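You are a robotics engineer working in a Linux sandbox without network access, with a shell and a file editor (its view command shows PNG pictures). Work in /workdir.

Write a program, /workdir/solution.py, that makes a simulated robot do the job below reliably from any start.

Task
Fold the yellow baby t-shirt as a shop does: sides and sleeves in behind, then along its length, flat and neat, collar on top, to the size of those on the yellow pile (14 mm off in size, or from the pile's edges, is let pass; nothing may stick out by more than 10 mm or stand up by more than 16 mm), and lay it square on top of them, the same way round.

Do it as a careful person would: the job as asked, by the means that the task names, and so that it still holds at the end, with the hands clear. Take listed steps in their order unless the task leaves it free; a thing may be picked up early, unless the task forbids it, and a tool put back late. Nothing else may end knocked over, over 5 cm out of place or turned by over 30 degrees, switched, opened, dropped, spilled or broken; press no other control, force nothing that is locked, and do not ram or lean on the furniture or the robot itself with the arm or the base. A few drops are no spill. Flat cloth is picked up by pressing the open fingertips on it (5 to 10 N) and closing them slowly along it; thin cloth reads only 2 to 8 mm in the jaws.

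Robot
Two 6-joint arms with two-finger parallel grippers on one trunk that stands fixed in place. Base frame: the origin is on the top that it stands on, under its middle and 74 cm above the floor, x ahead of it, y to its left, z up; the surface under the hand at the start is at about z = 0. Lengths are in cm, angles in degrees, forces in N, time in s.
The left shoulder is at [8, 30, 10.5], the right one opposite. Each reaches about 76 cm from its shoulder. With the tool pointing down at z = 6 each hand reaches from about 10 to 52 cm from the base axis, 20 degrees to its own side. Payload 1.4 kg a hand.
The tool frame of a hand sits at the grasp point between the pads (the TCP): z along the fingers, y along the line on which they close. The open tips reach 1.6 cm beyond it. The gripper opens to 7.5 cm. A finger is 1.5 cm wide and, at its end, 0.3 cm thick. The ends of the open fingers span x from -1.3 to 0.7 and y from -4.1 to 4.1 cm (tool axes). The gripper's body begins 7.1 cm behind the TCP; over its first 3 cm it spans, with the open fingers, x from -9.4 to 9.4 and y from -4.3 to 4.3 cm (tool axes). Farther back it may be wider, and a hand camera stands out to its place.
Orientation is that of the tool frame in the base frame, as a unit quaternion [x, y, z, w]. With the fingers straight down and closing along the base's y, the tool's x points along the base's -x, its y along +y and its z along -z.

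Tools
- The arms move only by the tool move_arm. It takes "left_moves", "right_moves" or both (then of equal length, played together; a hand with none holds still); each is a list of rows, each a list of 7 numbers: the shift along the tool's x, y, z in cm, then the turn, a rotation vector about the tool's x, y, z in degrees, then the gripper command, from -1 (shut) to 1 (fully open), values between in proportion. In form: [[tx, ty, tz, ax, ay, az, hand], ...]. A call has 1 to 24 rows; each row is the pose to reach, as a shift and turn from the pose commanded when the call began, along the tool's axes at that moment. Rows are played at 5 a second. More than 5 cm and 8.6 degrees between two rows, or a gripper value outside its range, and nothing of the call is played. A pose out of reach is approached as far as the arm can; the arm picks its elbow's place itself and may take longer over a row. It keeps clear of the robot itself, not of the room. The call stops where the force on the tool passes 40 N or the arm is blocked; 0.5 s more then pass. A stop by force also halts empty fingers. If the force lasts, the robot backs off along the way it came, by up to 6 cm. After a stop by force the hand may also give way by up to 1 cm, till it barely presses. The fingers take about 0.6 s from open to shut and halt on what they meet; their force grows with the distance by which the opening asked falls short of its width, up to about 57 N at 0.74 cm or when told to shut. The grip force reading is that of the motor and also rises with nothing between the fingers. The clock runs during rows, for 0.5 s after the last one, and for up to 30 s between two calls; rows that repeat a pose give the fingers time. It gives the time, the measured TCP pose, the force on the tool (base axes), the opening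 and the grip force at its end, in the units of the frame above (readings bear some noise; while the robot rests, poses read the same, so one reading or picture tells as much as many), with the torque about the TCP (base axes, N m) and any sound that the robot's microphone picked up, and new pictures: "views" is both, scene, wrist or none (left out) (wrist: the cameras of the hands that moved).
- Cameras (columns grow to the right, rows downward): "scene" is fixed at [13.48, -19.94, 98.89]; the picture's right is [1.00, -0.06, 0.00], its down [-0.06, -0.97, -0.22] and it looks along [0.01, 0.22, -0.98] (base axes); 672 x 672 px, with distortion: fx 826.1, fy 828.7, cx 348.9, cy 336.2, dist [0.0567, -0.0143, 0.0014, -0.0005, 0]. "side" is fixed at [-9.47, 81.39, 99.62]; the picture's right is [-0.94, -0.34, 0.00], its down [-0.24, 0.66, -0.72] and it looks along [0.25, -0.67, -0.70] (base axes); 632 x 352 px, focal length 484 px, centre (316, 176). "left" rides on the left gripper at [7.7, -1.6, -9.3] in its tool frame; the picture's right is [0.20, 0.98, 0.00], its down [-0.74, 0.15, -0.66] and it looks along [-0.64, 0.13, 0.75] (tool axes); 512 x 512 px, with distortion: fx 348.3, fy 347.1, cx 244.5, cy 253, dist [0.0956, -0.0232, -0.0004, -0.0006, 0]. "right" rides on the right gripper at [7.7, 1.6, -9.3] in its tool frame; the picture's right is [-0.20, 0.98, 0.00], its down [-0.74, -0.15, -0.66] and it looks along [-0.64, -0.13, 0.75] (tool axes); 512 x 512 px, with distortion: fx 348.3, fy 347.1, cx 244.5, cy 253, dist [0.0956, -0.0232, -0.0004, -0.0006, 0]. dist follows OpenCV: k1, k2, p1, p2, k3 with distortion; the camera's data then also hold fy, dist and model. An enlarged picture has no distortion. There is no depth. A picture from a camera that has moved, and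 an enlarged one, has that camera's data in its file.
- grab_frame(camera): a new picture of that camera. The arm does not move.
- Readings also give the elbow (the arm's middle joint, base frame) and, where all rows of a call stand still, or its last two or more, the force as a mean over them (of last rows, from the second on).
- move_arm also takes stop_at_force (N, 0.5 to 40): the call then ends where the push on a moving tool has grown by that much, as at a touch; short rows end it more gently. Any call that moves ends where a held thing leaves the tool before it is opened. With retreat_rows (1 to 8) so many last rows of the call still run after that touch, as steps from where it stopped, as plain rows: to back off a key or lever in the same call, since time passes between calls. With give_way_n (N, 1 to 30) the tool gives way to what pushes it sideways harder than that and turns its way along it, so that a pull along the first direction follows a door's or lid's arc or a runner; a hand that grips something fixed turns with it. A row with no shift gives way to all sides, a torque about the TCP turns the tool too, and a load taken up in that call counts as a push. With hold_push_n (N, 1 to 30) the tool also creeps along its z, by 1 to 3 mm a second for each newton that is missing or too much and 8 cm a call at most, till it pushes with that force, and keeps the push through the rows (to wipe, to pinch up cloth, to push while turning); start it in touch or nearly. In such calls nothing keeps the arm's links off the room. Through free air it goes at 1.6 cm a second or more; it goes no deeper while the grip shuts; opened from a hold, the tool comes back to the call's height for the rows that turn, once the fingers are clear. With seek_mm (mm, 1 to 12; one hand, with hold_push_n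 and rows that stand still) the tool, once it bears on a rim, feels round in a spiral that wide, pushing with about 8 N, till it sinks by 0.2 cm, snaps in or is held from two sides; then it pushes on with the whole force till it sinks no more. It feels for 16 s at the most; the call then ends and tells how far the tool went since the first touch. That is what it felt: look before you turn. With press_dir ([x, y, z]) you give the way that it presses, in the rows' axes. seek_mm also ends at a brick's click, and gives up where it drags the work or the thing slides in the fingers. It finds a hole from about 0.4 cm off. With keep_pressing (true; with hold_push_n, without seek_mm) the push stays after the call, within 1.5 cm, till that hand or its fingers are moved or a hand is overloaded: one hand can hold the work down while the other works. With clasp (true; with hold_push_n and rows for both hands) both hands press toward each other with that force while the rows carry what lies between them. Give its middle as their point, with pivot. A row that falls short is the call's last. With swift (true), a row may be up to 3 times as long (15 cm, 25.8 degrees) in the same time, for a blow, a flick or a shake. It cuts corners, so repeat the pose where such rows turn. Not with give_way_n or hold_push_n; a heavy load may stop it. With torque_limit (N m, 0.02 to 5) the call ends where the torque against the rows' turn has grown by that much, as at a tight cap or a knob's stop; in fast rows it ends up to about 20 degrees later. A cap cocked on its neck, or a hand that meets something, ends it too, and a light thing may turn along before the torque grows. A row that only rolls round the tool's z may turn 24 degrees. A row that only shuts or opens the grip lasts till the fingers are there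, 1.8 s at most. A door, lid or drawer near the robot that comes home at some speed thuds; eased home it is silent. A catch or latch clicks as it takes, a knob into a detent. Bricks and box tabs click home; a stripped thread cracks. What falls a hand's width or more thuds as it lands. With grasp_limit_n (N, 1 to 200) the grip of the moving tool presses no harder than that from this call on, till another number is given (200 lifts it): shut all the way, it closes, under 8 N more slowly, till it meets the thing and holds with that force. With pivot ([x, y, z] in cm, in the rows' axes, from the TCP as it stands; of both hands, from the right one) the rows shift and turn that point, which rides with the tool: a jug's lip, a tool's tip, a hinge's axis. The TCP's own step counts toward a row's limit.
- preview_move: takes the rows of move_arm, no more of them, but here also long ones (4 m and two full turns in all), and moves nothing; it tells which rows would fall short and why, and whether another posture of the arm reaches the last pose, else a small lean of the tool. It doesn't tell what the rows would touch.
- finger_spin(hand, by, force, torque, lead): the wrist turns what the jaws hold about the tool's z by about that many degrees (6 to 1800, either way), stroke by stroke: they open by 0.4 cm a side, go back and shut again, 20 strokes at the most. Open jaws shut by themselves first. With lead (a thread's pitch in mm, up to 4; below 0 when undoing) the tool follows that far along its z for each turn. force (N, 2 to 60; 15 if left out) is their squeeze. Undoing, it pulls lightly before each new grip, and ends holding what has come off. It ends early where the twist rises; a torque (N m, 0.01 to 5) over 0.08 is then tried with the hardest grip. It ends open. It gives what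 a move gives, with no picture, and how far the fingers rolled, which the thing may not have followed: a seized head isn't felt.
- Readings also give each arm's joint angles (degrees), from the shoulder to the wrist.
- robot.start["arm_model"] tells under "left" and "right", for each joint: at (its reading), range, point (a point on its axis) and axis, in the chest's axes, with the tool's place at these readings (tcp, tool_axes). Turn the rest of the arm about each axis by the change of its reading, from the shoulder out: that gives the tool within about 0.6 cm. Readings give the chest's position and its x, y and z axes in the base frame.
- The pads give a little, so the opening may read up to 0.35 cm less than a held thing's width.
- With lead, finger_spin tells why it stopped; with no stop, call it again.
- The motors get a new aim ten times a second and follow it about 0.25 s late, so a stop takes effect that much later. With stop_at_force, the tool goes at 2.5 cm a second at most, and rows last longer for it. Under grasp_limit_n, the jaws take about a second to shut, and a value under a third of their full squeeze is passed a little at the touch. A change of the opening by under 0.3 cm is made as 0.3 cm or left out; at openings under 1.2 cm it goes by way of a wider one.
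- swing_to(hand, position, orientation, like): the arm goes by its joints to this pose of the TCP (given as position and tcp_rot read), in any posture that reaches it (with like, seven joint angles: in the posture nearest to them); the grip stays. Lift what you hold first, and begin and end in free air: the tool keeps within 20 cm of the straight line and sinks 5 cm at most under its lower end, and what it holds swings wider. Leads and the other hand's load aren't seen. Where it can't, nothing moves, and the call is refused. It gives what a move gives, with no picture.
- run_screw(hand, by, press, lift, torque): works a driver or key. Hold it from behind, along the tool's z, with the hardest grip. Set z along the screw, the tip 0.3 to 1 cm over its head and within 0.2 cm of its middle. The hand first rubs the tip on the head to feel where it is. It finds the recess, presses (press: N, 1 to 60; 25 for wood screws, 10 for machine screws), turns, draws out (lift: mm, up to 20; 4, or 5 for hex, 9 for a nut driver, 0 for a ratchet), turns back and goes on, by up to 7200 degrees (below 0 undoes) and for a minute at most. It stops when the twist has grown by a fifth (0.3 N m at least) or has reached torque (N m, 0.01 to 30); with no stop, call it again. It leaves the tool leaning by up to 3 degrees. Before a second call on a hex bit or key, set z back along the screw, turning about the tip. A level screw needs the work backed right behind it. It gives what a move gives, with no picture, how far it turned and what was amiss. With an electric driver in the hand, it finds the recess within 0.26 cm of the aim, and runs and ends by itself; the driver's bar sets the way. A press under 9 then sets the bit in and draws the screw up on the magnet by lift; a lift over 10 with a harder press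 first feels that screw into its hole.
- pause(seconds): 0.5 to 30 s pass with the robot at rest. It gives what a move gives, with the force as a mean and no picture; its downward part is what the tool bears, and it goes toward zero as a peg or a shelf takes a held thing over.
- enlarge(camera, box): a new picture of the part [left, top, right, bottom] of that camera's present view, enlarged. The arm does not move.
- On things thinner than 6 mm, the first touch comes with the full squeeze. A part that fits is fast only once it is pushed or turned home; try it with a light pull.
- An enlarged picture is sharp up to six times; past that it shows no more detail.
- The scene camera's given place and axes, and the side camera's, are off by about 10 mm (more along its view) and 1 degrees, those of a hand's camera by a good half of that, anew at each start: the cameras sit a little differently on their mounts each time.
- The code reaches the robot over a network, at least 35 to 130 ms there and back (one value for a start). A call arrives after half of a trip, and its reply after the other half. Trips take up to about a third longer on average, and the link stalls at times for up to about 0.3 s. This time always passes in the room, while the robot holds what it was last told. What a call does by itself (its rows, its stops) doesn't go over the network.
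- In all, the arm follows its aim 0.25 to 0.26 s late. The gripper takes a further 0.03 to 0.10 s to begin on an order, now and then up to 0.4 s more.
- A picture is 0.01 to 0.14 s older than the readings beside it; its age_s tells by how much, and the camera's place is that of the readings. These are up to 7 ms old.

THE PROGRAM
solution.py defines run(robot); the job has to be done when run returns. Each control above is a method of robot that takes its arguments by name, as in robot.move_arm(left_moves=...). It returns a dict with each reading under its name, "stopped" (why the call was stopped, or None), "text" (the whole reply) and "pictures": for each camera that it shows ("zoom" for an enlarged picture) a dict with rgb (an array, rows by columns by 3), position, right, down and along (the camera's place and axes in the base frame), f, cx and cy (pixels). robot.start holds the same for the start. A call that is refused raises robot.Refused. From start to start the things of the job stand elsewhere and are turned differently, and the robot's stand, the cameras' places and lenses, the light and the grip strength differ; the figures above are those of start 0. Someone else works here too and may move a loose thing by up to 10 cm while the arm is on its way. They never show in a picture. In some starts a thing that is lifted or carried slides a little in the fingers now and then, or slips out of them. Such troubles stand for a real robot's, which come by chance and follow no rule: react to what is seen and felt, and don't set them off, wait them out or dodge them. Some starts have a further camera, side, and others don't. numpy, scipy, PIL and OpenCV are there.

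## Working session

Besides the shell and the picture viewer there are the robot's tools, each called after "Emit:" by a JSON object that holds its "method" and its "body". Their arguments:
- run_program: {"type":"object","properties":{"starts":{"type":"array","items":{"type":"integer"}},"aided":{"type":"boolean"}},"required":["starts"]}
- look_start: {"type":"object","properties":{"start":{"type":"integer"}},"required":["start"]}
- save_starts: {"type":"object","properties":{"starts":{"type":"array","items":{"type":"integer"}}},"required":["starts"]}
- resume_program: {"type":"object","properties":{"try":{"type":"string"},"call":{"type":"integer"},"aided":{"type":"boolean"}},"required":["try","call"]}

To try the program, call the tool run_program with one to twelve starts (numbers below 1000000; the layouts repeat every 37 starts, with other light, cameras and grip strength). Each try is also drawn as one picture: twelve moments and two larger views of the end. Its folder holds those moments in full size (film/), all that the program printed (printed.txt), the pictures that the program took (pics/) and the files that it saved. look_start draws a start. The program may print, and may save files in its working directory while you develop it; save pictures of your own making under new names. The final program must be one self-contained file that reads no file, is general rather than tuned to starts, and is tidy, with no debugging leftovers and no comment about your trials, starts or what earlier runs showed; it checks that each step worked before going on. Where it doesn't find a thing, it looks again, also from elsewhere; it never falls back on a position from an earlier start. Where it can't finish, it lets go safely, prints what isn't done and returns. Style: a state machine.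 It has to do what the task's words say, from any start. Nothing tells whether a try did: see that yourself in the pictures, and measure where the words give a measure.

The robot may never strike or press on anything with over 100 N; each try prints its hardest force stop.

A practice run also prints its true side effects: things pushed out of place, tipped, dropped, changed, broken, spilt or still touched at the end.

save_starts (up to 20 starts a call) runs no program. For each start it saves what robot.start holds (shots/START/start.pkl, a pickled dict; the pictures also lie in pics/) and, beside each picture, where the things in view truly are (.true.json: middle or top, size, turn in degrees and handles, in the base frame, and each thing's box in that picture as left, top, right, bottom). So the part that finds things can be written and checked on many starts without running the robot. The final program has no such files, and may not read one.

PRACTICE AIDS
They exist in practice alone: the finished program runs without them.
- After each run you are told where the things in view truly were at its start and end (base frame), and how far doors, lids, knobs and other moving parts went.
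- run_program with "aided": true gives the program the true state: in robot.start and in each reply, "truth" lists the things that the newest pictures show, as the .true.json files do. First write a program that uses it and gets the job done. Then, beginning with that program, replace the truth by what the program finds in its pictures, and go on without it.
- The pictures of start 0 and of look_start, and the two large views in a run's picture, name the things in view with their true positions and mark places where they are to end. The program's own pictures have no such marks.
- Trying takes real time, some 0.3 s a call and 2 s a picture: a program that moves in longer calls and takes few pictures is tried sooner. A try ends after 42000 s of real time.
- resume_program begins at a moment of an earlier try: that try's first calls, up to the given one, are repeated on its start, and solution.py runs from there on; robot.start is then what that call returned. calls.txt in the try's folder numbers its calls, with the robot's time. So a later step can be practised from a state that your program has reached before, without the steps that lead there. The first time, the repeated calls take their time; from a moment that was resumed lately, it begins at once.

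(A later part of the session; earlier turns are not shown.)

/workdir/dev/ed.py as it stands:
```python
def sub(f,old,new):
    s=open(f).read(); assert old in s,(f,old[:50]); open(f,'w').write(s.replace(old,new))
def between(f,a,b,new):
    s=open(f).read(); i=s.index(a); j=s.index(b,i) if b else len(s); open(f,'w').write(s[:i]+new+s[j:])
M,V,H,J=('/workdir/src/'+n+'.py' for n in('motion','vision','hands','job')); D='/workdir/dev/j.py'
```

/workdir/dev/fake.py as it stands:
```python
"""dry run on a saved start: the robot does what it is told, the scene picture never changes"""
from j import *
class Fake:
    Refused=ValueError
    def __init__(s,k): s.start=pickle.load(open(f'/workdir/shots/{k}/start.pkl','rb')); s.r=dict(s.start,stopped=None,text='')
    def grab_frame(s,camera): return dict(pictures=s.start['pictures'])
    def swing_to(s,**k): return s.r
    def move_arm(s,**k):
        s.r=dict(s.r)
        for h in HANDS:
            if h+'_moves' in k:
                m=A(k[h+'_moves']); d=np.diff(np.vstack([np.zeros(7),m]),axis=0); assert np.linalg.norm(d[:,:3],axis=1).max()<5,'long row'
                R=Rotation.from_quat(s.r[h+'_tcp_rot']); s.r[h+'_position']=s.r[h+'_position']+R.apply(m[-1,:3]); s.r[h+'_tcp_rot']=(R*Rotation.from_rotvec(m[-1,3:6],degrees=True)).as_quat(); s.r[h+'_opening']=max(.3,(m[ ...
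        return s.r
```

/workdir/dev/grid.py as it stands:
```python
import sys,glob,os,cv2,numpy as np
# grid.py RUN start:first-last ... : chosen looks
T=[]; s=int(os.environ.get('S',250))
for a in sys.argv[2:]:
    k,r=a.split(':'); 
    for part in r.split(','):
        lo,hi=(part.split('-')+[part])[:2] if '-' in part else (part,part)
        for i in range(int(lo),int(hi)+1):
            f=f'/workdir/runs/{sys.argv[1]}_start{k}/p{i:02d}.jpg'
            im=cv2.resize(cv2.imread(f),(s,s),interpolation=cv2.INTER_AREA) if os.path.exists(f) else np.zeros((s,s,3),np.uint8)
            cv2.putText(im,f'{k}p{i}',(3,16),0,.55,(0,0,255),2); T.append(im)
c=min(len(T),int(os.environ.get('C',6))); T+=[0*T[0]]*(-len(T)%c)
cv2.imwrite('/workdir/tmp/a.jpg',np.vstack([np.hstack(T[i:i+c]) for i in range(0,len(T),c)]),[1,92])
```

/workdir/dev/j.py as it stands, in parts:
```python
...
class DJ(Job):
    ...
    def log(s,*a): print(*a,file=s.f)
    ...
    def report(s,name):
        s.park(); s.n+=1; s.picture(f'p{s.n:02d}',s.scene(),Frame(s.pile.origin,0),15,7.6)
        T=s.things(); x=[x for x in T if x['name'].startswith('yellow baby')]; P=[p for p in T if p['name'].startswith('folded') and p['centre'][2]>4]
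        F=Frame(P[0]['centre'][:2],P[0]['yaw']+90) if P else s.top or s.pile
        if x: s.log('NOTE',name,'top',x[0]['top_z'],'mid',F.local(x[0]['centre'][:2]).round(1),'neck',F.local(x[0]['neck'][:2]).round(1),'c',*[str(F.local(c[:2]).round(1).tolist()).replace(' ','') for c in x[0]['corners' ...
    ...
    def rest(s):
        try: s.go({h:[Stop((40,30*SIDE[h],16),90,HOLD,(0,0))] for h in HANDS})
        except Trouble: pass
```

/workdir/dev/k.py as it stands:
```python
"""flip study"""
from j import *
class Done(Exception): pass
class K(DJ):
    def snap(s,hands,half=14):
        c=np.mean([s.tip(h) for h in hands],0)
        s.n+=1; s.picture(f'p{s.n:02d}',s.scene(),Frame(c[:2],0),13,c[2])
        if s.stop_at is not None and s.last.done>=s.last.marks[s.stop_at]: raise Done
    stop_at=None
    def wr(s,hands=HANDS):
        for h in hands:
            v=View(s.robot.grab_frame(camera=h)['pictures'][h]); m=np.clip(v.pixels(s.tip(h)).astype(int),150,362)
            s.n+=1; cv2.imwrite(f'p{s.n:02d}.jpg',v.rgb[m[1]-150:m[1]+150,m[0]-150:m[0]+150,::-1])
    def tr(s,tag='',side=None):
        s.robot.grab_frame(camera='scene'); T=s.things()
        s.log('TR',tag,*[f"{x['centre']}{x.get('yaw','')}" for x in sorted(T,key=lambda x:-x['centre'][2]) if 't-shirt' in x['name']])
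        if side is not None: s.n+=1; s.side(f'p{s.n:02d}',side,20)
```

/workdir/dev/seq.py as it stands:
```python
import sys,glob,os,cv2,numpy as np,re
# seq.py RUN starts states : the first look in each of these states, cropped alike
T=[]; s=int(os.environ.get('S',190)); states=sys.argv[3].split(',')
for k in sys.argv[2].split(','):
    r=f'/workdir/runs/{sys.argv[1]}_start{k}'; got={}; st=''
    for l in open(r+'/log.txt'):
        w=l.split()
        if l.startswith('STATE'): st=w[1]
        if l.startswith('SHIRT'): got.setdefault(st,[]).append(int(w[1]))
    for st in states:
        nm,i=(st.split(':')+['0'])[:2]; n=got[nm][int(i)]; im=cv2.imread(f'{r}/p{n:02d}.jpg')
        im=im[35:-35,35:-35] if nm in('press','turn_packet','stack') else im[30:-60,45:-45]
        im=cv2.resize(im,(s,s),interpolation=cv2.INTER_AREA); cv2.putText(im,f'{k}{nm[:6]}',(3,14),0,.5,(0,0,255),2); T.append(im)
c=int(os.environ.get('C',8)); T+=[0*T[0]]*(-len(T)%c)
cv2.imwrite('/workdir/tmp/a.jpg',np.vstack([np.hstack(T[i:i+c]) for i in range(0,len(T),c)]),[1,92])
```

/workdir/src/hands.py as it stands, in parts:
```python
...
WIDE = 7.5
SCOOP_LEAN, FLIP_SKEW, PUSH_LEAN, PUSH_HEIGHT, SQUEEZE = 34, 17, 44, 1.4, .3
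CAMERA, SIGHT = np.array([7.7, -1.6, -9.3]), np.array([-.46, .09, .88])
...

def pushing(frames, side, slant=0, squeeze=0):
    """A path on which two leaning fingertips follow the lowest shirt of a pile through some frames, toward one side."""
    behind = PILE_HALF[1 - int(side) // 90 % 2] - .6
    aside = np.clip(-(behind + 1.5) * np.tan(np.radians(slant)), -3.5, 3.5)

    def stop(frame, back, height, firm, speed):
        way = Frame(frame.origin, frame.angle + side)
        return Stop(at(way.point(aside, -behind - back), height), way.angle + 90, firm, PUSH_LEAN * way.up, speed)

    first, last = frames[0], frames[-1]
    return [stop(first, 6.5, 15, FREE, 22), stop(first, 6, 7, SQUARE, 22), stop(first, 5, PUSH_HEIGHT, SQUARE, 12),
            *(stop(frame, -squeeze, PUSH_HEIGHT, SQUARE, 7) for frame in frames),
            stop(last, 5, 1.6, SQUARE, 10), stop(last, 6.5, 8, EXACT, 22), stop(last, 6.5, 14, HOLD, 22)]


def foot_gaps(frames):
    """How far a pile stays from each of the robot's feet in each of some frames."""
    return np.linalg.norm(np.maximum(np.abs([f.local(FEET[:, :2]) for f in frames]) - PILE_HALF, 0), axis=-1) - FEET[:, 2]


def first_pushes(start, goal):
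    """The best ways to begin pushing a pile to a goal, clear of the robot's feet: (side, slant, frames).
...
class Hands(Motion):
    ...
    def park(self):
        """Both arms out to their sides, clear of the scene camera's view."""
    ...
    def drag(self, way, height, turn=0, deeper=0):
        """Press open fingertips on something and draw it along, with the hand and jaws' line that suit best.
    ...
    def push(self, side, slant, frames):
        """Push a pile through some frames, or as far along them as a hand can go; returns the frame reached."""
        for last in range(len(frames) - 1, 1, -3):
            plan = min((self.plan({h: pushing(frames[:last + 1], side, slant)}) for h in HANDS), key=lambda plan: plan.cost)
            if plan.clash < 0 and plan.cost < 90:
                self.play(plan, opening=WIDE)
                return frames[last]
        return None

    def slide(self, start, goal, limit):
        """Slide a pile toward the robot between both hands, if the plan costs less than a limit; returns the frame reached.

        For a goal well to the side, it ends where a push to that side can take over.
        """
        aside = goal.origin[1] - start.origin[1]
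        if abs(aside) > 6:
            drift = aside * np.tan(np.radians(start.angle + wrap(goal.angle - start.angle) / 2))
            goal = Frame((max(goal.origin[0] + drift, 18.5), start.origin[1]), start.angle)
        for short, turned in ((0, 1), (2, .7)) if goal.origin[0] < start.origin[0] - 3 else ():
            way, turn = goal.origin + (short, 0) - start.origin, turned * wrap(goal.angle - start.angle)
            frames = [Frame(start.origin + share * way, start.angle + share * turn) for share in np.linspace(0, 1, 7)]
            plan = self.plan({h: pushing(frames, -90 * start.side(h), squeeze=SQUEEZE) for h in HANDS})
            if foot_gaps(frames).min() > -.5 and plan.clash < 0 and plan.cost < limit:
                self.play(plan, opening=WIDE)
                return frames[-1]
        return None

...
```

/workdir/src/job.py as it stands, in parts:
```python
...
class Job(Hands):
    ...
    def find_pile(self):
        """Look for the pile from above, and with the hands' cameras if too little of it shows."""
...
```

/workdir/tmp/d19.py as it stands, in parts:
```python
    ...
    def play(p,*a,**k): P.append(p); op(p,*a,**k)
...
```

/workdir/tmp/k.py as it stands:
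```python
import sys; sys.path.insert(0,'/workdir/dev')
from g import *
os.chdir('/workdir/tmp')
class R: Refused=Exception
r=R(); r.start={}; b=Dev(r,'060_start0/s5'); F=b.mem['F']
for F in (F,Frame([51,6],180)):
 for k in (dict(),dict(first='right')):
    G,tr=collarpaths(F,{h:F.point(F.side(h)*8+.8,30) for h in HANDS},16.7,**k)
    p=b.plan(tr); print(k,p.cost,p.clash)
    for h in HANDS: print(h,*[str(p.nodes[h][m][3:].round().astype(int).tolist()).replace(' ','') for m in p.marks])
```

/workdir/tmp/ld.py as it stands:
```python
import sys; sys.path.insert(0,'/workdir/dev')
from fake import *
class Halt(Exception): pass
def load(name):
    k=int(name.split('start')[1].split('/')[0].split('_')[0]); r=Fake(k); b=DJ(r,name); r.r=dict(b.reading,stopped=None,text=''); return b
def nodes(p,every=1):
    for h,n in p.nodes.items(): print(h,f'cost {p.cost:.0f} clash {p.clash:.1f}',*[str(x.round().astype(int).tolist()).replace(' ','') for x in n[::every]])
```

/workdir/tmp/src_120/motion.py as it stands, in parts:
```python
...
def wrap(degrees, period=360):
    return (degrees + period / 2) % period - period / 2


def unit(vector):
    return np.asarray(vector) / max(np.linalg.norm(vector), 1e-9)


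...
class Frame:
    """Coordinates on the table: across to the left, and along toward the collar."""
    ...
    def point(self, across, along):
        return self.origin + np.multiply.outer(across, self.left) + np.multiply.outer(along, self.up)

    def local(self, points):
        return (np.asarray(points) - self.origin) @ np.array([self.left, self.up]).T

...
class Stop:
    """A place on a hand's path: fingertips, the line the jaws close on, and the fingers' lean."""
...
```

```bash
cd /workdir && python3 - <<'E'
import sys; sys.path.insert(0,'/workdir/dev')
from ed import *
sub(H,"SCOOP_LEAN, FLIP_SKEW, PUSH_LEAN, PUSH_HEIGHT, SQUEEZE = 34, 17, 44, 1.4, .3","SCOOP_LEAN, FLIP_SKEW, PUSH_LEAN, PUSH_HEIGHT, SQUEEZE = 34, 17, 47, 1.3, 1")
between(H,"def pushing(","def foot_gaps(",'''def pushing(frames, side, aside, squeeze=0):
    """A path on which leaning fingertips follow the lowest shirt of a pile through some frames, toward one side.

    They push side by side; to squeeze they are turned one over the other, so that the fingers' backs touch nothing.
    """
    behind = PILE_HALF[1 - int(side) // 90 % 2] - .6
    jaws, lean, low = (0, SCOOP_LEAN, EXACT) if squeeze else (90, PUSH_LEAN, SQUARE)

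    def stop(frame, back, height, firm, speed):
        way = Frame(frame.origin, frame.angle + side)
        return Stop(at(way.point(aside, -behind - back), height), way.angle + jaws, firm, lean * way.up, speed)

    first, last = frames[0], frames[-1]
    return [stop(first, 6.5, 15, FREE, 22), stop(first, 6, 7, low, 22), stop(first, 5, PUSH_HEIGHT, low, 12),
            *(stop(frame, -squeeze, PUSH_HEIGHT, low, 7) for frame in frames),
            stop(last, 5, 1.6, low, 10), stop(last, 6.5, 8, EXACT, 22), stop(last, 6.5, 14, HOLD, 22)]


''')
sub(H,'''        for last in range(len(frames) - 1, 1, -3):
            plan = min((self.plan({h: pushing(frames[:last + 1], side, slant)})''','''        aside = np.clip(-9.4 * np.tan(np.radians(slant)), -3.5, 3.5)
        for last in range(len(frames) - 1, 1, -3):
            plan = min((self.plan({h: pushing(frames[:last + 1], side, aside)})''')
sub(H,"pushing(frames, -90 * start.side(h), squeeze=SQUEEZE)","pushing(frames, -90 * start.side(h), -2 * SIDE[h], SQUEEZE)")
sub(H,'''plan.cost < limit:
                self.play(plan, opening=WIDE)''','''plan.cost < limit:
                self.play(plan, opening=0)''')
E
cat > solution.py <<'E'
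import sys; sys.path.insert(0,'/workdir/dev')
from k import *
def run(robot):
    b=K(robot,'120_start16/put_back_233'); b.n=0
    b.park(); b.tr('0'); start,b.pile=b.pile,None
    frames=[Frame(start.origin+share*np.array([-18,0]),start.angle) for share in np.linspace(0,1,7)]
    plan=b.plan({h:pushing(frames,-90*start.side(h),-2*SIDE[h],1) for h in HANDS})
    for k in (3,9):
        b.play(plan,k,opening=0); b.log([b.reading[h+'_force'] for h in HANDS]); b.tr(k)
    b.play(plan); b.pile=frames[-1]; b.pile_moved=True; b.find_pile(); pile,b.pile=b.pile,None
    side,slant,frames=first_pushes(pile,b.home)[0]; b.log(side,slant,frames[-1].origin,frames[-1].angle)
    b.push(side,slant,frames); b.tr('end'); b.rest()
E
```

```text
(no output)
```

Emit:
{"method": "resume_program", "body": {"try": "120_start16", "call": 233, "aided": true}}

```text
start 16: the program ran to its end; ended at 679 s after 14 calls; force stops 0; side effects: none; picture: runs/124_start16/film.png
truly, at the start (base frame, cm): yellow baby t-shirt middle [20.2, 4.6, 1.7], its own corners (two of the hem, then the upper outer ends) [[20.7, 8.9, 0.2], [18.1, 5.7, 0.2], [28.5, -1.2, 0.2], [13.0, 2.1, 1.2]], the middle of its top edge [16.5, 12.5, 0.3], 35% lying open; folded baby t-shirt middle [23.8, -21.9, 5.0], turned -61.0 degrees; folded baby t-shirt middle [24.3, -22.6, 3.0], turned -59.0 degrees; folded baby t-shirt middle [24.4, -21.6, 1.0], turned -62.0 degrees; camomile sample pack middle [24.5, 54.5, 1.2], turned -88.0 degrees; rose sample pack middle [15.0, 54.5, 1.2], turned -95.0 degrees; aloe sample pack middle [5.5, 54.5, 1.2], turned -86.0 degrees
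truly, at the end (base frame, cm): yellow baby t-shirt middle [27.3, -21.7, 7.1], its own corners (two of the hem, then the upper outer ends) [[31.7, -17.1, 6.7], [34.2, -23.3, 7.0], [28.6, -17.7, 7.2], [33.0, -21.4, 6.9]], the middle of its top edge [36.3, -22.5, 6.3], 28% lying open; folded baby t-shirt middle [28.0, -21.1, 5.0], turned -78.0 degrees; folded baby t-shirt middle [28.6, -20.8, 3.0], turned -80.0 degrees; folded baby t-shirt middle [29.3, -20.6, 1.0], turned -85.0 degrees; camomile sample pack middle [24.5, 54.5, 1.2], turned -88.0 degrees; rose sample pack middle [15.0, 54.5, 1.2], turned -95.0 degrees; aloe sample pack middle [5.5, 54.5, 1.2], turned -86.0 degrees
truly, parts that move: teal sample box inner wall turns from 90 (shut) to 0 (open) degrees: -0 at the start, -0 to -0 on the way, -0 at the end; teal sample box wall top turns from 90 (shut) to 0 (open) degrees: -0 at the start, -0 to -0 on the way, -0 at the end; teal sample box front wall turns from 90 (shut) to 0 (open) degrees: -0 at the start, -0 to -0 on the way, -0 at the end; teal sample box left front ear turns from 90 (shut) to 0 (open) degrees: -0 at the start, -0 to -0 on the way, -0 at the end; teal sample box right front ear turns from 90 (shut) to 0 (open) degrees: -0 at the start, -0 to -0 on the way, -0 at the end; teal sample box left side turns from 90 (shut) to 0 (open) degrees: 0 at the start, 0 to 0 on the way, 0 at the end; teal sample box right side turns from 90 (shut) to 0 (open) degrees: 0 at the start, 0 to 0 on the way, 0 at the end
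```

```bash
cd /workdir; cut -c1-200 runs/124_start16/log.txt | grep -v "15. *-\?[45][09]"
```

```text
  plan cost=1 clash=-2.1
  #234 t=639 w=3 |r [ 15.2 -50.   14.1] d=[0.2 0.  0.1] [-36.   9. -10.] o=7.45 f=3.4
TR 0 [37.4, -0.7, 7.1]
  plan cost=2 clash=-1.8
  #236 t=646 w=15 |l [36.2  6.5  1.4] d=[0.  0.6 0.1] [356.  -2. -34.] o=0.0 f=0.6 |r [35.1 -8.   1.3] d=[-0.2 -0.8 -0. ] [-4.  2. 34.] o=0.0 f=-0.1
[[4.2, 1.0, 0.6], [-2.6, -1.3, -0.1]]
TR 3 [37.6, -0.4, 7.1] [38.1, -0.2, 5.0]-94.0 [38.1, -1.3, 3.0]-93.0 [38.6, -1.3, 1.0]-95.0
  #238 t=651 w=47 |l [18.2  6.   1.3] d=[0.  0.1 0. ] [356.  -2. -34.] o=0.0 f=1.8 |r [17.4 -7.2  1.4] d=[ 0.  -0.   0.1] [-4.  2. 34.] o=0.0 f=0.2
[[4.0, -0.3, 1.8], [2.7, -0.4, 0.2]]
TR 9 [34.5, -0.3, 7.1] [35.1, -0.1, 5.0]-91.0 [35.2, -0.9, 3.0]-90.0 [35.6, -0.8, 1.0]-92.0
  #240 t=653 w=50 |l [18.7 13.4 13.8] d=[ 0.   0.  -0.2] [356.  -1. -36.] o=0.0 f=-2.3 |r [ 16.7 -14.7  13.9] d=[-0.1  0.  -0.1] [-4.  3. 36.] o=0.0 f=-3.3
  plan cost=1 clash=-1.8
PILE [34.9 -0.4] 359
270 -23.99999999999996 [ 24.91334507 -22.44811751] 11.157350061608499
  plan cost=3 clash=-1.7
  #245 t=674 w=114 |l [25.8 -8.  13.7] d=[ 0.1  0.  -0.3] [281.  10. -48.] o=7.47 f=0.8
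TR end [27.3, -21.7, 7.1] [28.0, -21.1, 5.0]-78.0 [28.6, -20.8, 3.0]-80.0 [29.3, -20.6, 1.0]-85.0
  plan cost=1 clash=-1.5
  #247 t=679 w=118 |l [39.8 29.9 15.8] d=[-0.2 -0.1 -0.2] [360.  14.  -0.] o=7.47 f=-3.6 |r [ 39.9 -29.9  15.8] d=[-0.1  0.1 -0.2] [ 0. 14. -0.] o=0.0 f=-2.7
```

```bash
cd /workdir && sed -i 's/-2\*SIDE\[h\],1)/-1*SIDE[h],2.4)/; s/for k in (3,9)/for k in (3,6,9)/' solution.py
```

```text
(no output)
```

Emit:
{"method": "resume_program", "body": {"try": "120_start16", "call": 233, "aided": true}}

```text
start 16: the program ran to its end; ended at 678 s after 16 calls; force stops 0; side effects: none; picture: runs/125_start16/film.png
truly, at the start (base frame, cm): yellow baby t-shirt middle [20.2, 4.6, 1.7], its own corners (two of the hem, then the upper outer ends) [[20.7, 8.9, 0.2], [18.1, 5.7, 0.2], [28.5, -1.2, 0.2], [13.0, 2.1, 1.2]], the middle of its top edge [16.5, 12.5, 0.3], 35% lying open; folded baby t-shirt middle [23.8, -21.9, 5.0], turned -61.0 degrees; folded baby t-shirt middle [24.3, -22.6, 3.0], turned -59.0 degrees; folded baby t-shirt middle [24.4, -21.6, 1.0], turned -62.0 degrees; camomile sample pack middle [24.5, 54.5, 1.2], turned -88.0 degrees; rose sample pack middle [15.0, 54.5, 1.2], turned -95.0 degrees; aloe sample pack middle [5.5, 54.5, 1.2], turned -86.0 degrees
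truly, at the end (base frame, cm): yellow baby t-shirt middle [23.3, -22.7, 7.1], its own corners (two of the hem, then the upper outer ends) [[27.5, -17.9, 6.6], [30.4, -23.9, 7.0], [24.4, -18.7, 7.3], [29.0, -22.1, 6.8]], the middle of its top edge [32.4, -22.9, 6.2], 28% lying open; folded baby t-shirt middle [23.9, -22.5, 5.0], turned -73.0 degrees; folded baby t-shirt middle [24.2, -21.4, 3.0], turned -73.0 degrees; folded baby t-shirt middle [25.3, -21.0, 1.0], turned -74.0 degrees; camomile sample pack middle [24.5, 54.5, 1.2], turned -88.0 degrees; rose sample pack middle [15.0, 54.5, 1.2], turned -95.0 degrees
truly, parts that move: teal sample box inner wall turns from 90 (shut) to 0 (open) degrees: -0 at the start, -0 to -0 on the way, -0 at the end; teal sample box wall top turns from 90 (shut) to 0 (open) degrees: -0 at the start, -0 to -0 on the way, -0 at the end; teal sample box front wall turns from 90 (shut) to 0 (open) degrees: -0 at the start, -0 to -0 on the way, -0 at the end; teal sample box left front ear turns from 90 (shut) to 0 (open) degrees: -0 at the start, -0 to -0 on the way, -0 at the end; teal sample box right front ear turns from 90 (shut) to 0 (open) degrees: -0 at the start, -0 to -0 on the way, -0 at the end; teal sample box left side turns from 90 (shut) to 0 (open) degrees: 0 at the start, 0 to 0 on the way, 0 at the end; teal sample box right side turns from 90 (shut) to 0 (open) degrees: 0 at the start, 0 to 0 on the way, 0 at the end
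```

```bash
cd /workdir; cut -c1-200 runs/125_start16/log.txt | grep -v "15. *-\?[45][09]"
```

```text
  plan cost=1 clash=-2.1
  #234 t=639 w=4 |r [ 15.2 -50.   14.2] d=[ 0.2 -0.   0.2] [-36.   9. -10.] o=7.45 f=3.4
TR 0 [37.4, -0.7, 7.1]
  plan cost=2 clash=-1.5
  #236 t=647 w=17 |l [37.2  6.4  1.2] d=[ 0.1  2.  -0.1] [356.  -2. -34.] o=0.0 f=2.1 |r [36.3 -8.1  0.9] d=[-0.1 -2.2 -0.4] [-4.  2. 34.] o=0.0 f=1.0
[[-2.1, 9.0, 2.1], [-3.7, -6.9, 1.0]]
TR 3 [37.5, -0.4, 7.1] [38.0, -0.3, 5.0]-94.0 [38.1, -1.3, 3.0]-93.0 [38.6, -1.2, 1.0]-95.0
  #238 t=649 w=40 |l [28.3  5.4  0.7] d=[ 0.2  1.  -0.6] [356.  -2. -34.] o=0.0 f=0.2 |r [27.7 -6.9  0.6] d=[ 0.3 -1.  -0.7] [-4.  2. 34.] o=0.0 f=-0.8
[[2.7, 0.7, 0.2], [3.0, -1.8, -0.8]]
TR 6 [29.2, 0.3, 9.6] [29.8, -0.3, 7.5]-97.0 [30.2, -1.4, 4.5]-97.0 [31.1, -1.7, 2.7]-100.0
  #240 t=652 w=62 |l [19.   4.9  1. ] d=[-0.1  0.5 -0.3] [356.  -2. -34.] o=0.0 f=-1.2 |r [18.3 -6.4  0.9] d=[-0.2 -0.6 -0.4] [-4.  2. 34.] o=0.0 f=-0.8
[[5.9, -1.0, -1.2], [4.4, -1.0, -0.8]]
TR 9 [19.8, 0.5, 10.4] [20.3, -0.3, 8.5]-100.0 [20.9, -1.4, 5.4]-100.0 [22.3, -1.7, 3.0]-104.0
  #242 t=654 w=75 |l [19.6 13.4 13.7] d=[-0.1  0.1 -0.3] [356.  -1. -35.] o=0.0 f=-4.0 |r [ 18.  -14.9  13.8] d=[ 0.2 -0.1 -0.2] [-4.  3. 36.] o=0.0 f=1.1
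  plan cost=1 clash=-1.9
  #243 t=658 w=78 |l [15.1 50.  13.9] d=[ 0.1 -0.  -0.1] [426.   1.  10.] o=0.0 f=2.1 |r [ 15.1 -49.9  14.1] d=[0.1 0.1 0.1] [-66.   9.  -2.] o=0.0 f=0.2
PILE [20.6 -1. ] 353
270 0.8785267769255731 [ 23.9335758 -21.9831189] 23.20303563509591
  plan cost=3 clash=-1.5
  #247 t=674 w=124 |l [18.1 -9.2 13.8] d=[-0.1 -0.1 -0.2] [293.  19. -45.] o=7.5 f=0.8
TR end [23.3, -22.7, 7.1] [23.9, -22.5, 5.0]-73.0 [24.2, -21.4, 3.0]-73.0 [25.3, -21.0, 1.0]-74.0
  plan cost=1 clash=-1.8
  #249 t=678 w=128 |l [40.1 30.  16.1] d=[ 0.1 -0.   0.1] [360.  14.  -0.] o=7.5 f=3.7 |r [ 40.  -30.   15.8] d=[ 0.   0.  -0.2] [ 0. 14. -0.] o=0.0 f=-2.8
```

```bash
cd /workdir && cat > solution.py <<'E'
import sys; sys.path.insert(0,'/workdir/dev')
from k import *
def run(robot):
    b=K(robot,'120_start16/put_back_233'); b.n=0
    b.report('end')
    for goal in (b.home,Frame((38,0),0),Frame((17,2),0),Frame((26,32),-20)):
        pile,b.pile=b.pile,None; turn=wrap(goal.angle-pile.angle)
        b.drag([pile.origin,goal.origin+1.5*unit(goal.origin-pile.origin)],PILE_HEIGHT-.6,1.3*turn,1); b.tr('drag')
        b.pile=goal; b.pile_moved=True; b.find_pile(); b.report('end')
E
```

```text
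(no output)
```

Emit:
{"method": "resume_program", "body": {"try": "120_start16", "call": 233, "aided": true}}

```text
start 16: the program ran to its end; ended at 717 s after 26 calls; force stops 0; side effects: tee pile was pushed out of place; picture: runs/126_start16/film.png
truly, at the start (base frame, cm): yellow baby t-shirt middle [20.2, 4.6, 1.7], its own corners (two of the hem, then the upper outer ends) [[20.7, 8.9, 0.2], [18.1, 5.7, 0.2], [28.5, -1.2, 0.2], [13.0, 2.1, 1.2]], the middle of its top edge [16.5, 12.5, 0.3], 35% lying open; folded baby t-shirt middle [23.8, -21.9, 5.0], turned -61.0 degrees; folded baby t-shirt middle [24.3, -22.6, 3.0], turned -59.0 degrees; folded baby t-shirt middle [24.4, -21.6, 1.0], turned -62.0 degrees; camomile sample pack middle [24.5, 54.5, 1.2], turned -88.0 degrees; rose sample pack middle [15.0, 54.5, 1.2], turned -95.0 degrees; aloe sample pack middle [5.5, 54.5, 1.2], turned -86.0 degrees
truly, at the end (base frame, cm): yellow baby t-shirt middle [25.2, 31.8, 7.1], its own corners (two of the hem, then the upper outer ends) [[32.5, 32.6, 6.7], [29.7, 25.9, 7.0], [28.6, 34.2, 7.0], [29.9, 28.4, 6.8]], the middle of its top edge [31.6, 25.9, 6.3], 28% lying open; rose sample pack middle [15.0, 54.5, 1.2], turned -95.0 degrees; camomile sample pack middle [24.5, 54.5, 1.2], turned -88.0 degrees; aloe sample pack middle [5.5, 54.5, 1.2], turned -86.0 degrees; folded baby t-shirt middle [26.0, 31.5, 5.0], turned -116.0 degrees; teal sample box inner wall middle [15.0, 68.2, 0.2], turned to -0.0 degrees (shut 90.0, open 0.0); folded baby t-shirt middle [25.6, 30.2, 3.0], turned -115.0 degrees; teal sample box wall top middle [15.0, 70.9, 0.2], turned to -0.0 degrees (shut 90.0, open 0.0); folded baby t-shirt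 middle [26.2, 30.7, 1.0], turned -118.0 degrees; teal sample box front wall middle [15.0, 73.7, 0.2], turned to -0.0 degrees (shut 90.0, open 0.0); teal sample box right front ear middle [27.6, 73.6, 0.2], turned to -0.0 degrees (shut 90.0, open 0.0); teal sample box left front ear middle [2.4, 73.6, 0.2], turned to -0.0 degrees (shut 90.0, open 0.0); teal sample box middle [15.0, 84.8, 0.2], turned 0.0 degrees; teal sample box right side middle [27.6, 84.8, 0.2], turned to 0.0 degrees (shut 90.0, open 0.0); teal sample box left side middle [2.4, 84.8, 0.2], turned to 0.0 degrees (shut 90.0, open 0.0)
truly, parts that move: teal sample box inner wall turns from 90 (shut) to 0 (open) degrees: -0 at the start, -0 to -0 on the way, -0 at the end; teal sample box wall top turns from 90 (shut) to 0 (open) degrees: -0 at the start, -0 to -0 on the way, -0 at the end; teal sample box front wall turns from 90 (shut) to 0 (open) degrees: -0 at the start, -0 to -0 on the way, -0 at the end; teal sample box left front ear turns from 90 (shut) to 0 (open) degrees: -0 at the start, -0 to -0 on the way, -0 at the end; teal sample box right front ear turns from 90 (shut) to 0 (open) degrees: -0 at the start, -0 to -0 on the way, -0 at the end; teal sample box left side turns from 90 (shut) to 0 (open) degrees: 0 at the start, 0 to 0 on the way, 0 at the end; teal sample box right side turns from 90 (shut) to 0 (open) degrees: 0 at the start, 0 to 0 on the way, 0 at the end
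```

```bash
cd /workdir; grep -E "TR|NOTE|PILE" runs/126_start16/log.txt | cut -c1-200;  ls runs/126_start16/p*.jpg | wc -l; S=260 C=5 python3 dev/grid.py 126 16:1-$(ls runs/126_start16/p*.jpg | wc -l)
```

```text
NOTE end top 9.0 mid [ 0.1 -0.4] neck [-3.   8.1] c [-7.4,-8.0] [-8.4,6.7] [8.5,6.3] [7.0,-7.9] p [0. 0.] 0
TR drag [24.6, -20.4, 7.2] [25.2, -19.6, 5.0]-61.0 [25.5, -20.3, 3.0]-60.0 [25.7, -19.3, 1.0]-62.0
PILE [ 25.  -19.3] 32 ([25.2, -19.6, 5.0], 29.0)
NOTE end top 9.6 mid [-0.4 -0.9] neck [-3.   7.4] c [6.3,-8.5] [-7.7,-8.3] [-8.7,6.6] [8.5,6.1] P [ 0.4 -0. ] 3 [-0.8,-0.1] [0.0,0.6]
TR drag [36.5, -0.3, 7.1] [37.2, -0.2, 5.0]-100.0 [37.1, -1.6, 3.0]-98.0 [37.6, -1.3, 1.0]-101.0
PILE [36.9 -0.5] 351
NOTE end top 9.2 mid [ 0.2 -0.4] neck [-2.7  7.9] c [-7.1,-8.1] [-8.4,6.7] [8.9,6.6] [7.0,-8.0] p [0. 0.] 0
TR drag [17.7, 0.6, 7.1] [18.6, 0.8, 5.0]-88.0 [18.9, 0.2, 3.0]-87.0 [19.3, 0.6, 1.0]-89.0
PILE [18.8  0.4] 3
NOTE end top 9.2 mid [ 0.2 -1. ] neck [-2.5  7.2] c [7.2,-8.4] [-7.1,-8.7] [-8.1,6.1] [8.8,6.2] p [0. 0.] 0
TR drag [25.2, 31.8, 7.1] [26.0, 31.5, 5.0]-116.0 [25.6, 30.2, 3.0]-115.0 [26.2, 30.7, 1.0]-118.0
PILE [26.1 31. ] 334 ([26.0, 31.5, 5.0], -26.0)
NOTE end top 9.3 mid [-0.1 -0.9] neck [-2.6  7.5] c [-7.7,-8.4] [-8.2,6.5] [8.7,6.3] [6.7,-8.3] P [-0.4  0.3] 0 [-1.3,0.2] [-0.6,0.5]
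5
```

View /workdir/tmp/a.jpg

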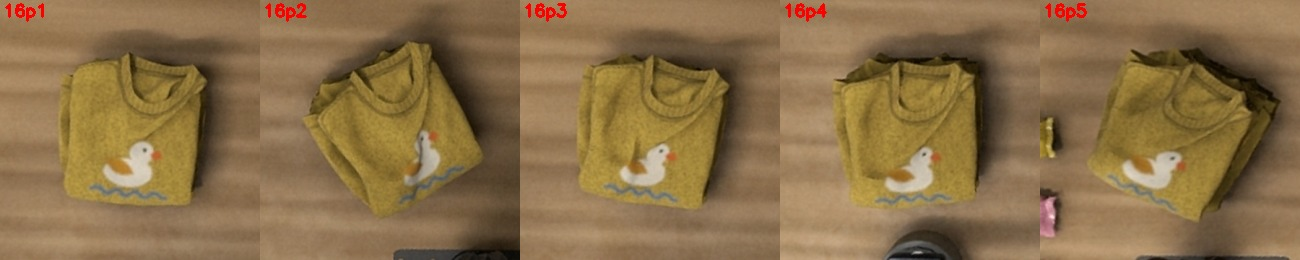

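```bash
cd /workdir
cat > tmp/d20.py <<'E'
from ld import *
import glob,re
for r in sys.argv[1:]:
    out=[]
    for f in sorted(glob.glob(f'/workdir/runs/{r}/*.pkl'),key=lambda f:int(re.findall(r'(\d+)\.pkl',f)[0])):
        st=f.split('/')[-1][:-4]
        if not re.match('fold_side|press_sides|turn_packet|fetch_pile|square_up',st): continue
        d=pickle.load(open(f,'rb')); t=d['truth']; t=t['things'] if isinstance(t,dict) else t
        x=[x for x in t if x['name'].startswith('yellow baby')]
        F=d['pile'] if st.startswith('square') else d['frame']
        if x: out.append(f"{st[:7]} {F.local(x[0]['neck'][:2])[0]:.1f}/{F.local(x[0]['centre'][:2])[0]:.1f}")
    print(r,*out[-9:],sep=' | ')
E
cd tmp/dry && export PYTHONPATH=$PYTHONPATH:/workdir/tmp && python3 ../d20.py 120_start{16,32,35,36} 118_start{3,9,21,25}; cd /workdir; S=215 C=6 python3 dev/seq.py 120 16,32 look_over:-1,check_sides:0,check_sides:-1,fold_length:-1,press:-1,stack:-1
```

```text
120_start16 | press_s 0.9/-0.1 | press_s 0.8/-0.1 | turn_pa 1.4/0.1 | turn_pa 1.3/0.3 | turn_pa 0.5/-0.8 | fetch_p 1.3/-0.3 | fetch_p 1.3/-0.3 | fetch_p 1.3/-0.3 | square_ -3.0/0.1
120_start32 | press_s 1.2/0.1 | turn_pa 0.7/0.4 | turn_pa -0.8/-1.3 | turn_pa -0.3/-0.3 | fetch_p 0.4/0.2 | fetch_p 0.4/0.2 | fetch_p 0.4/0.2 | square_ -1.4/-0.4 | square_ -1.7/-0.6
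120_start35 | fold_si -1.1/-0.7 | fold_si -1.8/-3.2 | press_s -1.6/-0.7 | turn_pa -1.3/-0.7 | turn_pa -0.3/0.2 | fetch_p -1.5/-0.8 | fetch_p -1.5/-0.8 | square_ 0.5/0.9
120_start36 | fold_si -0.5/-0.2 | fold_si -0.4/2.2 | press_s -0.1/-0.4 | turn_pa -0.6/-0.2 | turn_pa -0.1/0.3 | fetch_p -0.2/-0.2 | fetch_p -0.2/-0.2 | square_ -0.2/0.1 | square_ 0.1/0.2
118_start3 | turn_pa -0.2/0.2 | turn_pa 1.0/0.9 | fetch_p 0.1/0.0 | fetch_p 0.1/0.0 | square_ -1.9/-0.6
118_start9 | turn_pa 0.4/-0.1 | turn_pa 1.3/1.0 | fetch_p 0.3/-0.1 | fetch_p 0.3/-0.1 | square_ -0.8/-0.7
118_start21 | turn_pa 0.8/0.0 | turn_pa 2.1/1.4 | fetch_p 0.7/-0.0 | fetch_p 0.7/-0.0 | square_ -2.9/0.1
118_start25 | turn_pa -0.2/-0.0 | turn_pa 0.4/0.3 | square_ -0.6/0.2
```

View /workdir/tmp/a.jpg

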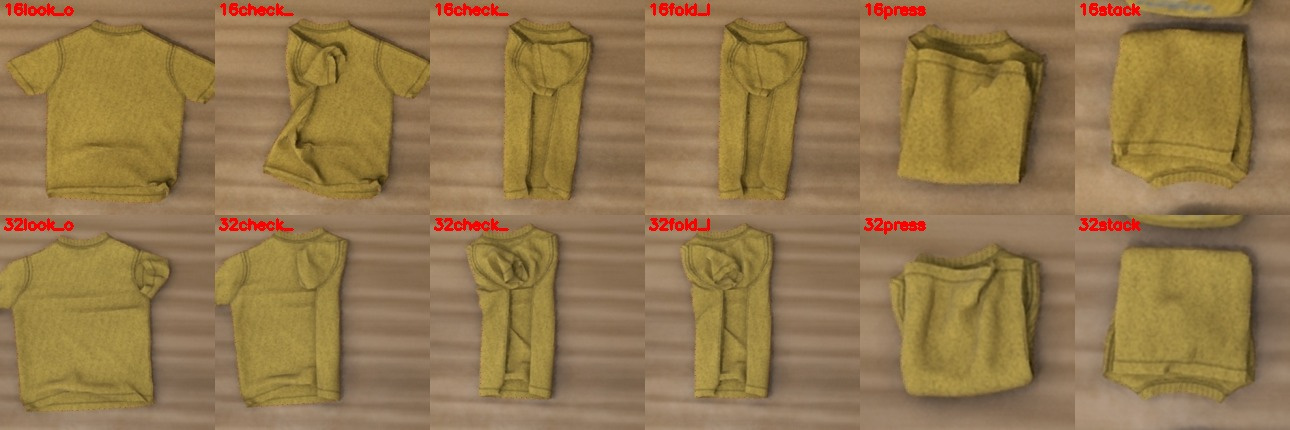

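```bash
cd /workdir/tmp/dry && export PYTHONPATH=$PYTHONPATH:/workdir/tmp && python3 - <<'E'
from ld import *
d=pickle.load(open('/workdir/runs/120_start35/end_246.pkl','rb')) if os.path.exists('/workdir/runs/120_start35/end_246.pkl') else pickle.load(open('/workdir/runs/120_start35/finish_244.pkl','rb'))
t=d['truth']; t=t['things'] if isinstance(t,dict) else t
for x in t:
    if 't-shirt' in x['name']: print(x)
E
cd /workdir; sed -n '/^class Shape/,/^class Pattern/p' src/vision.py | grep -v "^$" | sed -n 1,95p
```

```text
{'name': 'yellow baby t-shirt', 'centre': [25.1, 52.1, 7.1], 'corners': [[33.8, 58.0, 6.4], [19.2, 60.9, 9.1], [16.4, 45.4, 6.8], [30.9, 43.1, 6.5]], 'top_z': 9.2, 'own_corners': [[17.7, 48.4, 6.8], [20.2, 57.8, 6.6], [23.5, 50.7, 7.3], [23.1, 56.2, 7.5]], 'lies_open': 0.29, 'neck': [16.6, 53.9, 6.3]}
class Shape:
    """One piece of cloth on a map."""
    def __init__(self, mask, table):
        self.mask, self.map = mask, table
        self.area, self.centre = mask.sum() * CELL ** 2, GRID[mask].mean(0)
        self.gap = cv2.GaussianBlur(CELL * np.where(mask, .5 - ndimage.distance_transform_edt(mask),
                                                    ndimage.distance_transform_edt(~mask) - .5), (0, 0), 1)
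        contour = max(cv2.findContours(mask.astype(np.uint8), cv2.RETR_EXTERNAL, cv2.CHAIN_APPROX_NONE)[0], key=len)
        ring = ndimage.gaussian_filter1d(GRID[contour[:, 0, 1], contour[:, 0, 0]], 1.5, axis=0, mode="wrap")
        along = np.r_[0, np.cumsum(np.linalg.norm(np.diff(ring, axis=0), axis=1))]
        ring = np.array([np.interp(np.arange(0, along[-1], .25), along, column) for column in ring.T]).T
        tangent = bearing(np.roll(ring, -2, 0) - np.roll(ring, 2, 0))
        self.outward = heading(tangent - 90)
        self.outline = ring + CELL / 2 * self.outward
        self.hidden = grown(shrunk(np.isin(table.labels, (UNSEEN, GREY)) & ~mask, .6), 1.2)
        self.seen = ~look_up(self.hidden, self.outline)
    def gaps(self, points):
        """Distance outside the outline; below zero inside."""
        return look_up(self.gap, points, 1)
    def farthest(self, direction):
        return self.outline[np.argmax(self.outline @ direction)]
    def edge(self, start, direction):
        """Where a line from inside leaves the cloth."""
        line = start + np.arange(0, 30, .05)[:, None] * direction
        inside = np.flatnonzero(self.gaps(line) < 0)
        return line[inside[-1] if len(inside) else 0]
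    def reach(self, frame, sign, low, high):
        """How far out the cloth goes to one side of a frame, between two places along it."""
        across, along = frame.local(self.outline).T
        return (sign * across[(along > low) & (along < high)]).max(initial=0)
    def box(self, angle, spread):
        """The middle and the half sizes of the tightest box round the cloth, turned up to spread from an angle."""
        frames = [Frame(self.centre, angle + turn) for turn in np.arange(-spread, spread + .1, .5)]
        low, high = np.percentile([frame.local(self.outline) for frame in frames], (2, 98), axis=1)
        best = np.argmin((np.maximum(high - low - 2 * PILE_HALF + 2.5, 0) ** 2).sum(1))
        outline = frames[best].local(self.outline)
        return frames[best].shifted(*(outline.min(0) + outline.max(0)) / 2), np.ptp(outline, axis=0) / 2
    def top(self):
        """The top of a stack, without the sides that the camera sees below it."""
        eye = self.map.view.position
        foot = GRID + (eye[:2] - GRID) * (self.map.height - 1) / (eye[2] - 1)
        mask = self.mask & look_up(self.mask | self.hidden, foot)
        return Shape(mask, self.map) if mask.sum() > .3 * self.mask.sum() else self
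    def print_frame(self):
        """Where the print shows, and which way is up by it: the duck sits above blue waves."""
        red, green, blue = np.log(self.map.rgb + 4.).transpose(2, 0, 1)
        spots = shrunk(self.mask, .4) & (green > np.median(green[self.mask]) - .5)
        pale = spots & (green - blue < .45 * np.median((green - blue)[self.mask]))
        white = shrunk(pale & (green > np.median(green[self.mask]) + .08), .2)
        waves = pale & (green < np.median(green[self.mask]) + .05) & (red - green < .04) & ~grown(white, .6)
        if white.sum() * CELL ** 2 < .5:
            return None
        centre, line = GRID[white].mean(0), GRID[waves]
        if len(line) * CELL ** 2 < .3:
            return Frame(centre, bearing(centre - self.centre))
        up = bearing(centre - line.mean(0))
        spreads, ways = np.linalg.eigh(np.cov(line.T))
        return Frame(centre, up + wrap(bearing(ways[:, 0]) - up, 180) * (spreads[1] > 2 + 20 * spreads[0]))
    def creases(self, frame, half, low, high, lengthwise=False):
        """The area of the dark lines on unprinted cloth within a box in a frame; all, or only those along x."""
        red, green, blue = np.log(self.map.rgb + np.float32(4)).transpose(2, 0, 1)
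        kernel = np.ones((1, 7), np.uint8) if lengthwise else disc(.7)
        dark = cv2.morphologyEx(cv2.GaussianBlur((red + green) / 2, (0, 0), .8), cv2.MORPH_BLACKHAT, kernel) > .08
        plain = shrunk(self.mask & (green - blue > .6 * np.median((green - blue)[self.mask])), .8)
        across, along = np.moveaxis(frame.local(GRID), -1, 0)
        return (dark & plain & (np.abs(across) < half) & (along > low) & (along < high)).sum() * CELL ** 2
    def straight_run(self, start, step, longest=10):
        """How far the outline goes on straight from one of its points."""
        points = np.take(self.outline, start + step * np.arange(2, 4 * longest + 1), axis=0, mode="wrap")
        for count in range(4, len(points)):
            if np.abs((points[:count] - points[0]) @ heading(bearing(points[count] - points[0]) + 90)).max() > .5:
                break
        return (count + 2) / 4
    def cuffs(self):
        """Corners with a stitch line along a short end and a long straight side: (score, corner, end, side)."""
        ring, shade = self.outline, np.log(self.map.rgb[..., :2].sum(2) + 10.)
        bend = wrap(bearing(np.roll(ring, -6, 0) - ring) - bearing(ring - np.roll(ring, 6, 0)))
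        found = []
        for i in np.flatnonzero((bend == ndimage.maximum_filter1d(bend, 11, mode="wrap")) & (bend > 40) & self.seen):
            for step in (1, -1):
                end, side = (unit(ring[(i + far) % len(ring)] - ring[(i + near) % len(ring)])
                             for near, far in ((2 * step, 9 * step), (-2 * step, -14 * step)))
                inward = heading(bearing(end) + 90 * step)
                depths, runs = np.meshgrid(np.arange(.5, 2.6, .1), np.arange(.4, 2.2, .2))
                valley = 0
                for skew in (-.25, 0, .25):
                    spots = (ring[(i + 2 * step) % len(ring)] + runs[..., None] * end
                             + (depths + skew * (runs - 1.3))[..., None] * inward)
                    profile = look_up(shade, spots, 1)
                    dips = np.minimum(profile[:, :-8], profile[:, 8:]) - profile[:, 4:-4]
                    valley = max(valley, np.percentile(dips, 25, axis=0).max())
                score = ((.2 + min(valley / .06, 1)) * (min(self.straight_run(i, -step), 8) / 8) ** 2
                         * (1 if self.straight_run(i, step) < 9 else .3) * (1 if abs(end @ side) < .6 else .3))
                found.append((score, ring[i], end, side))
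        return found
```

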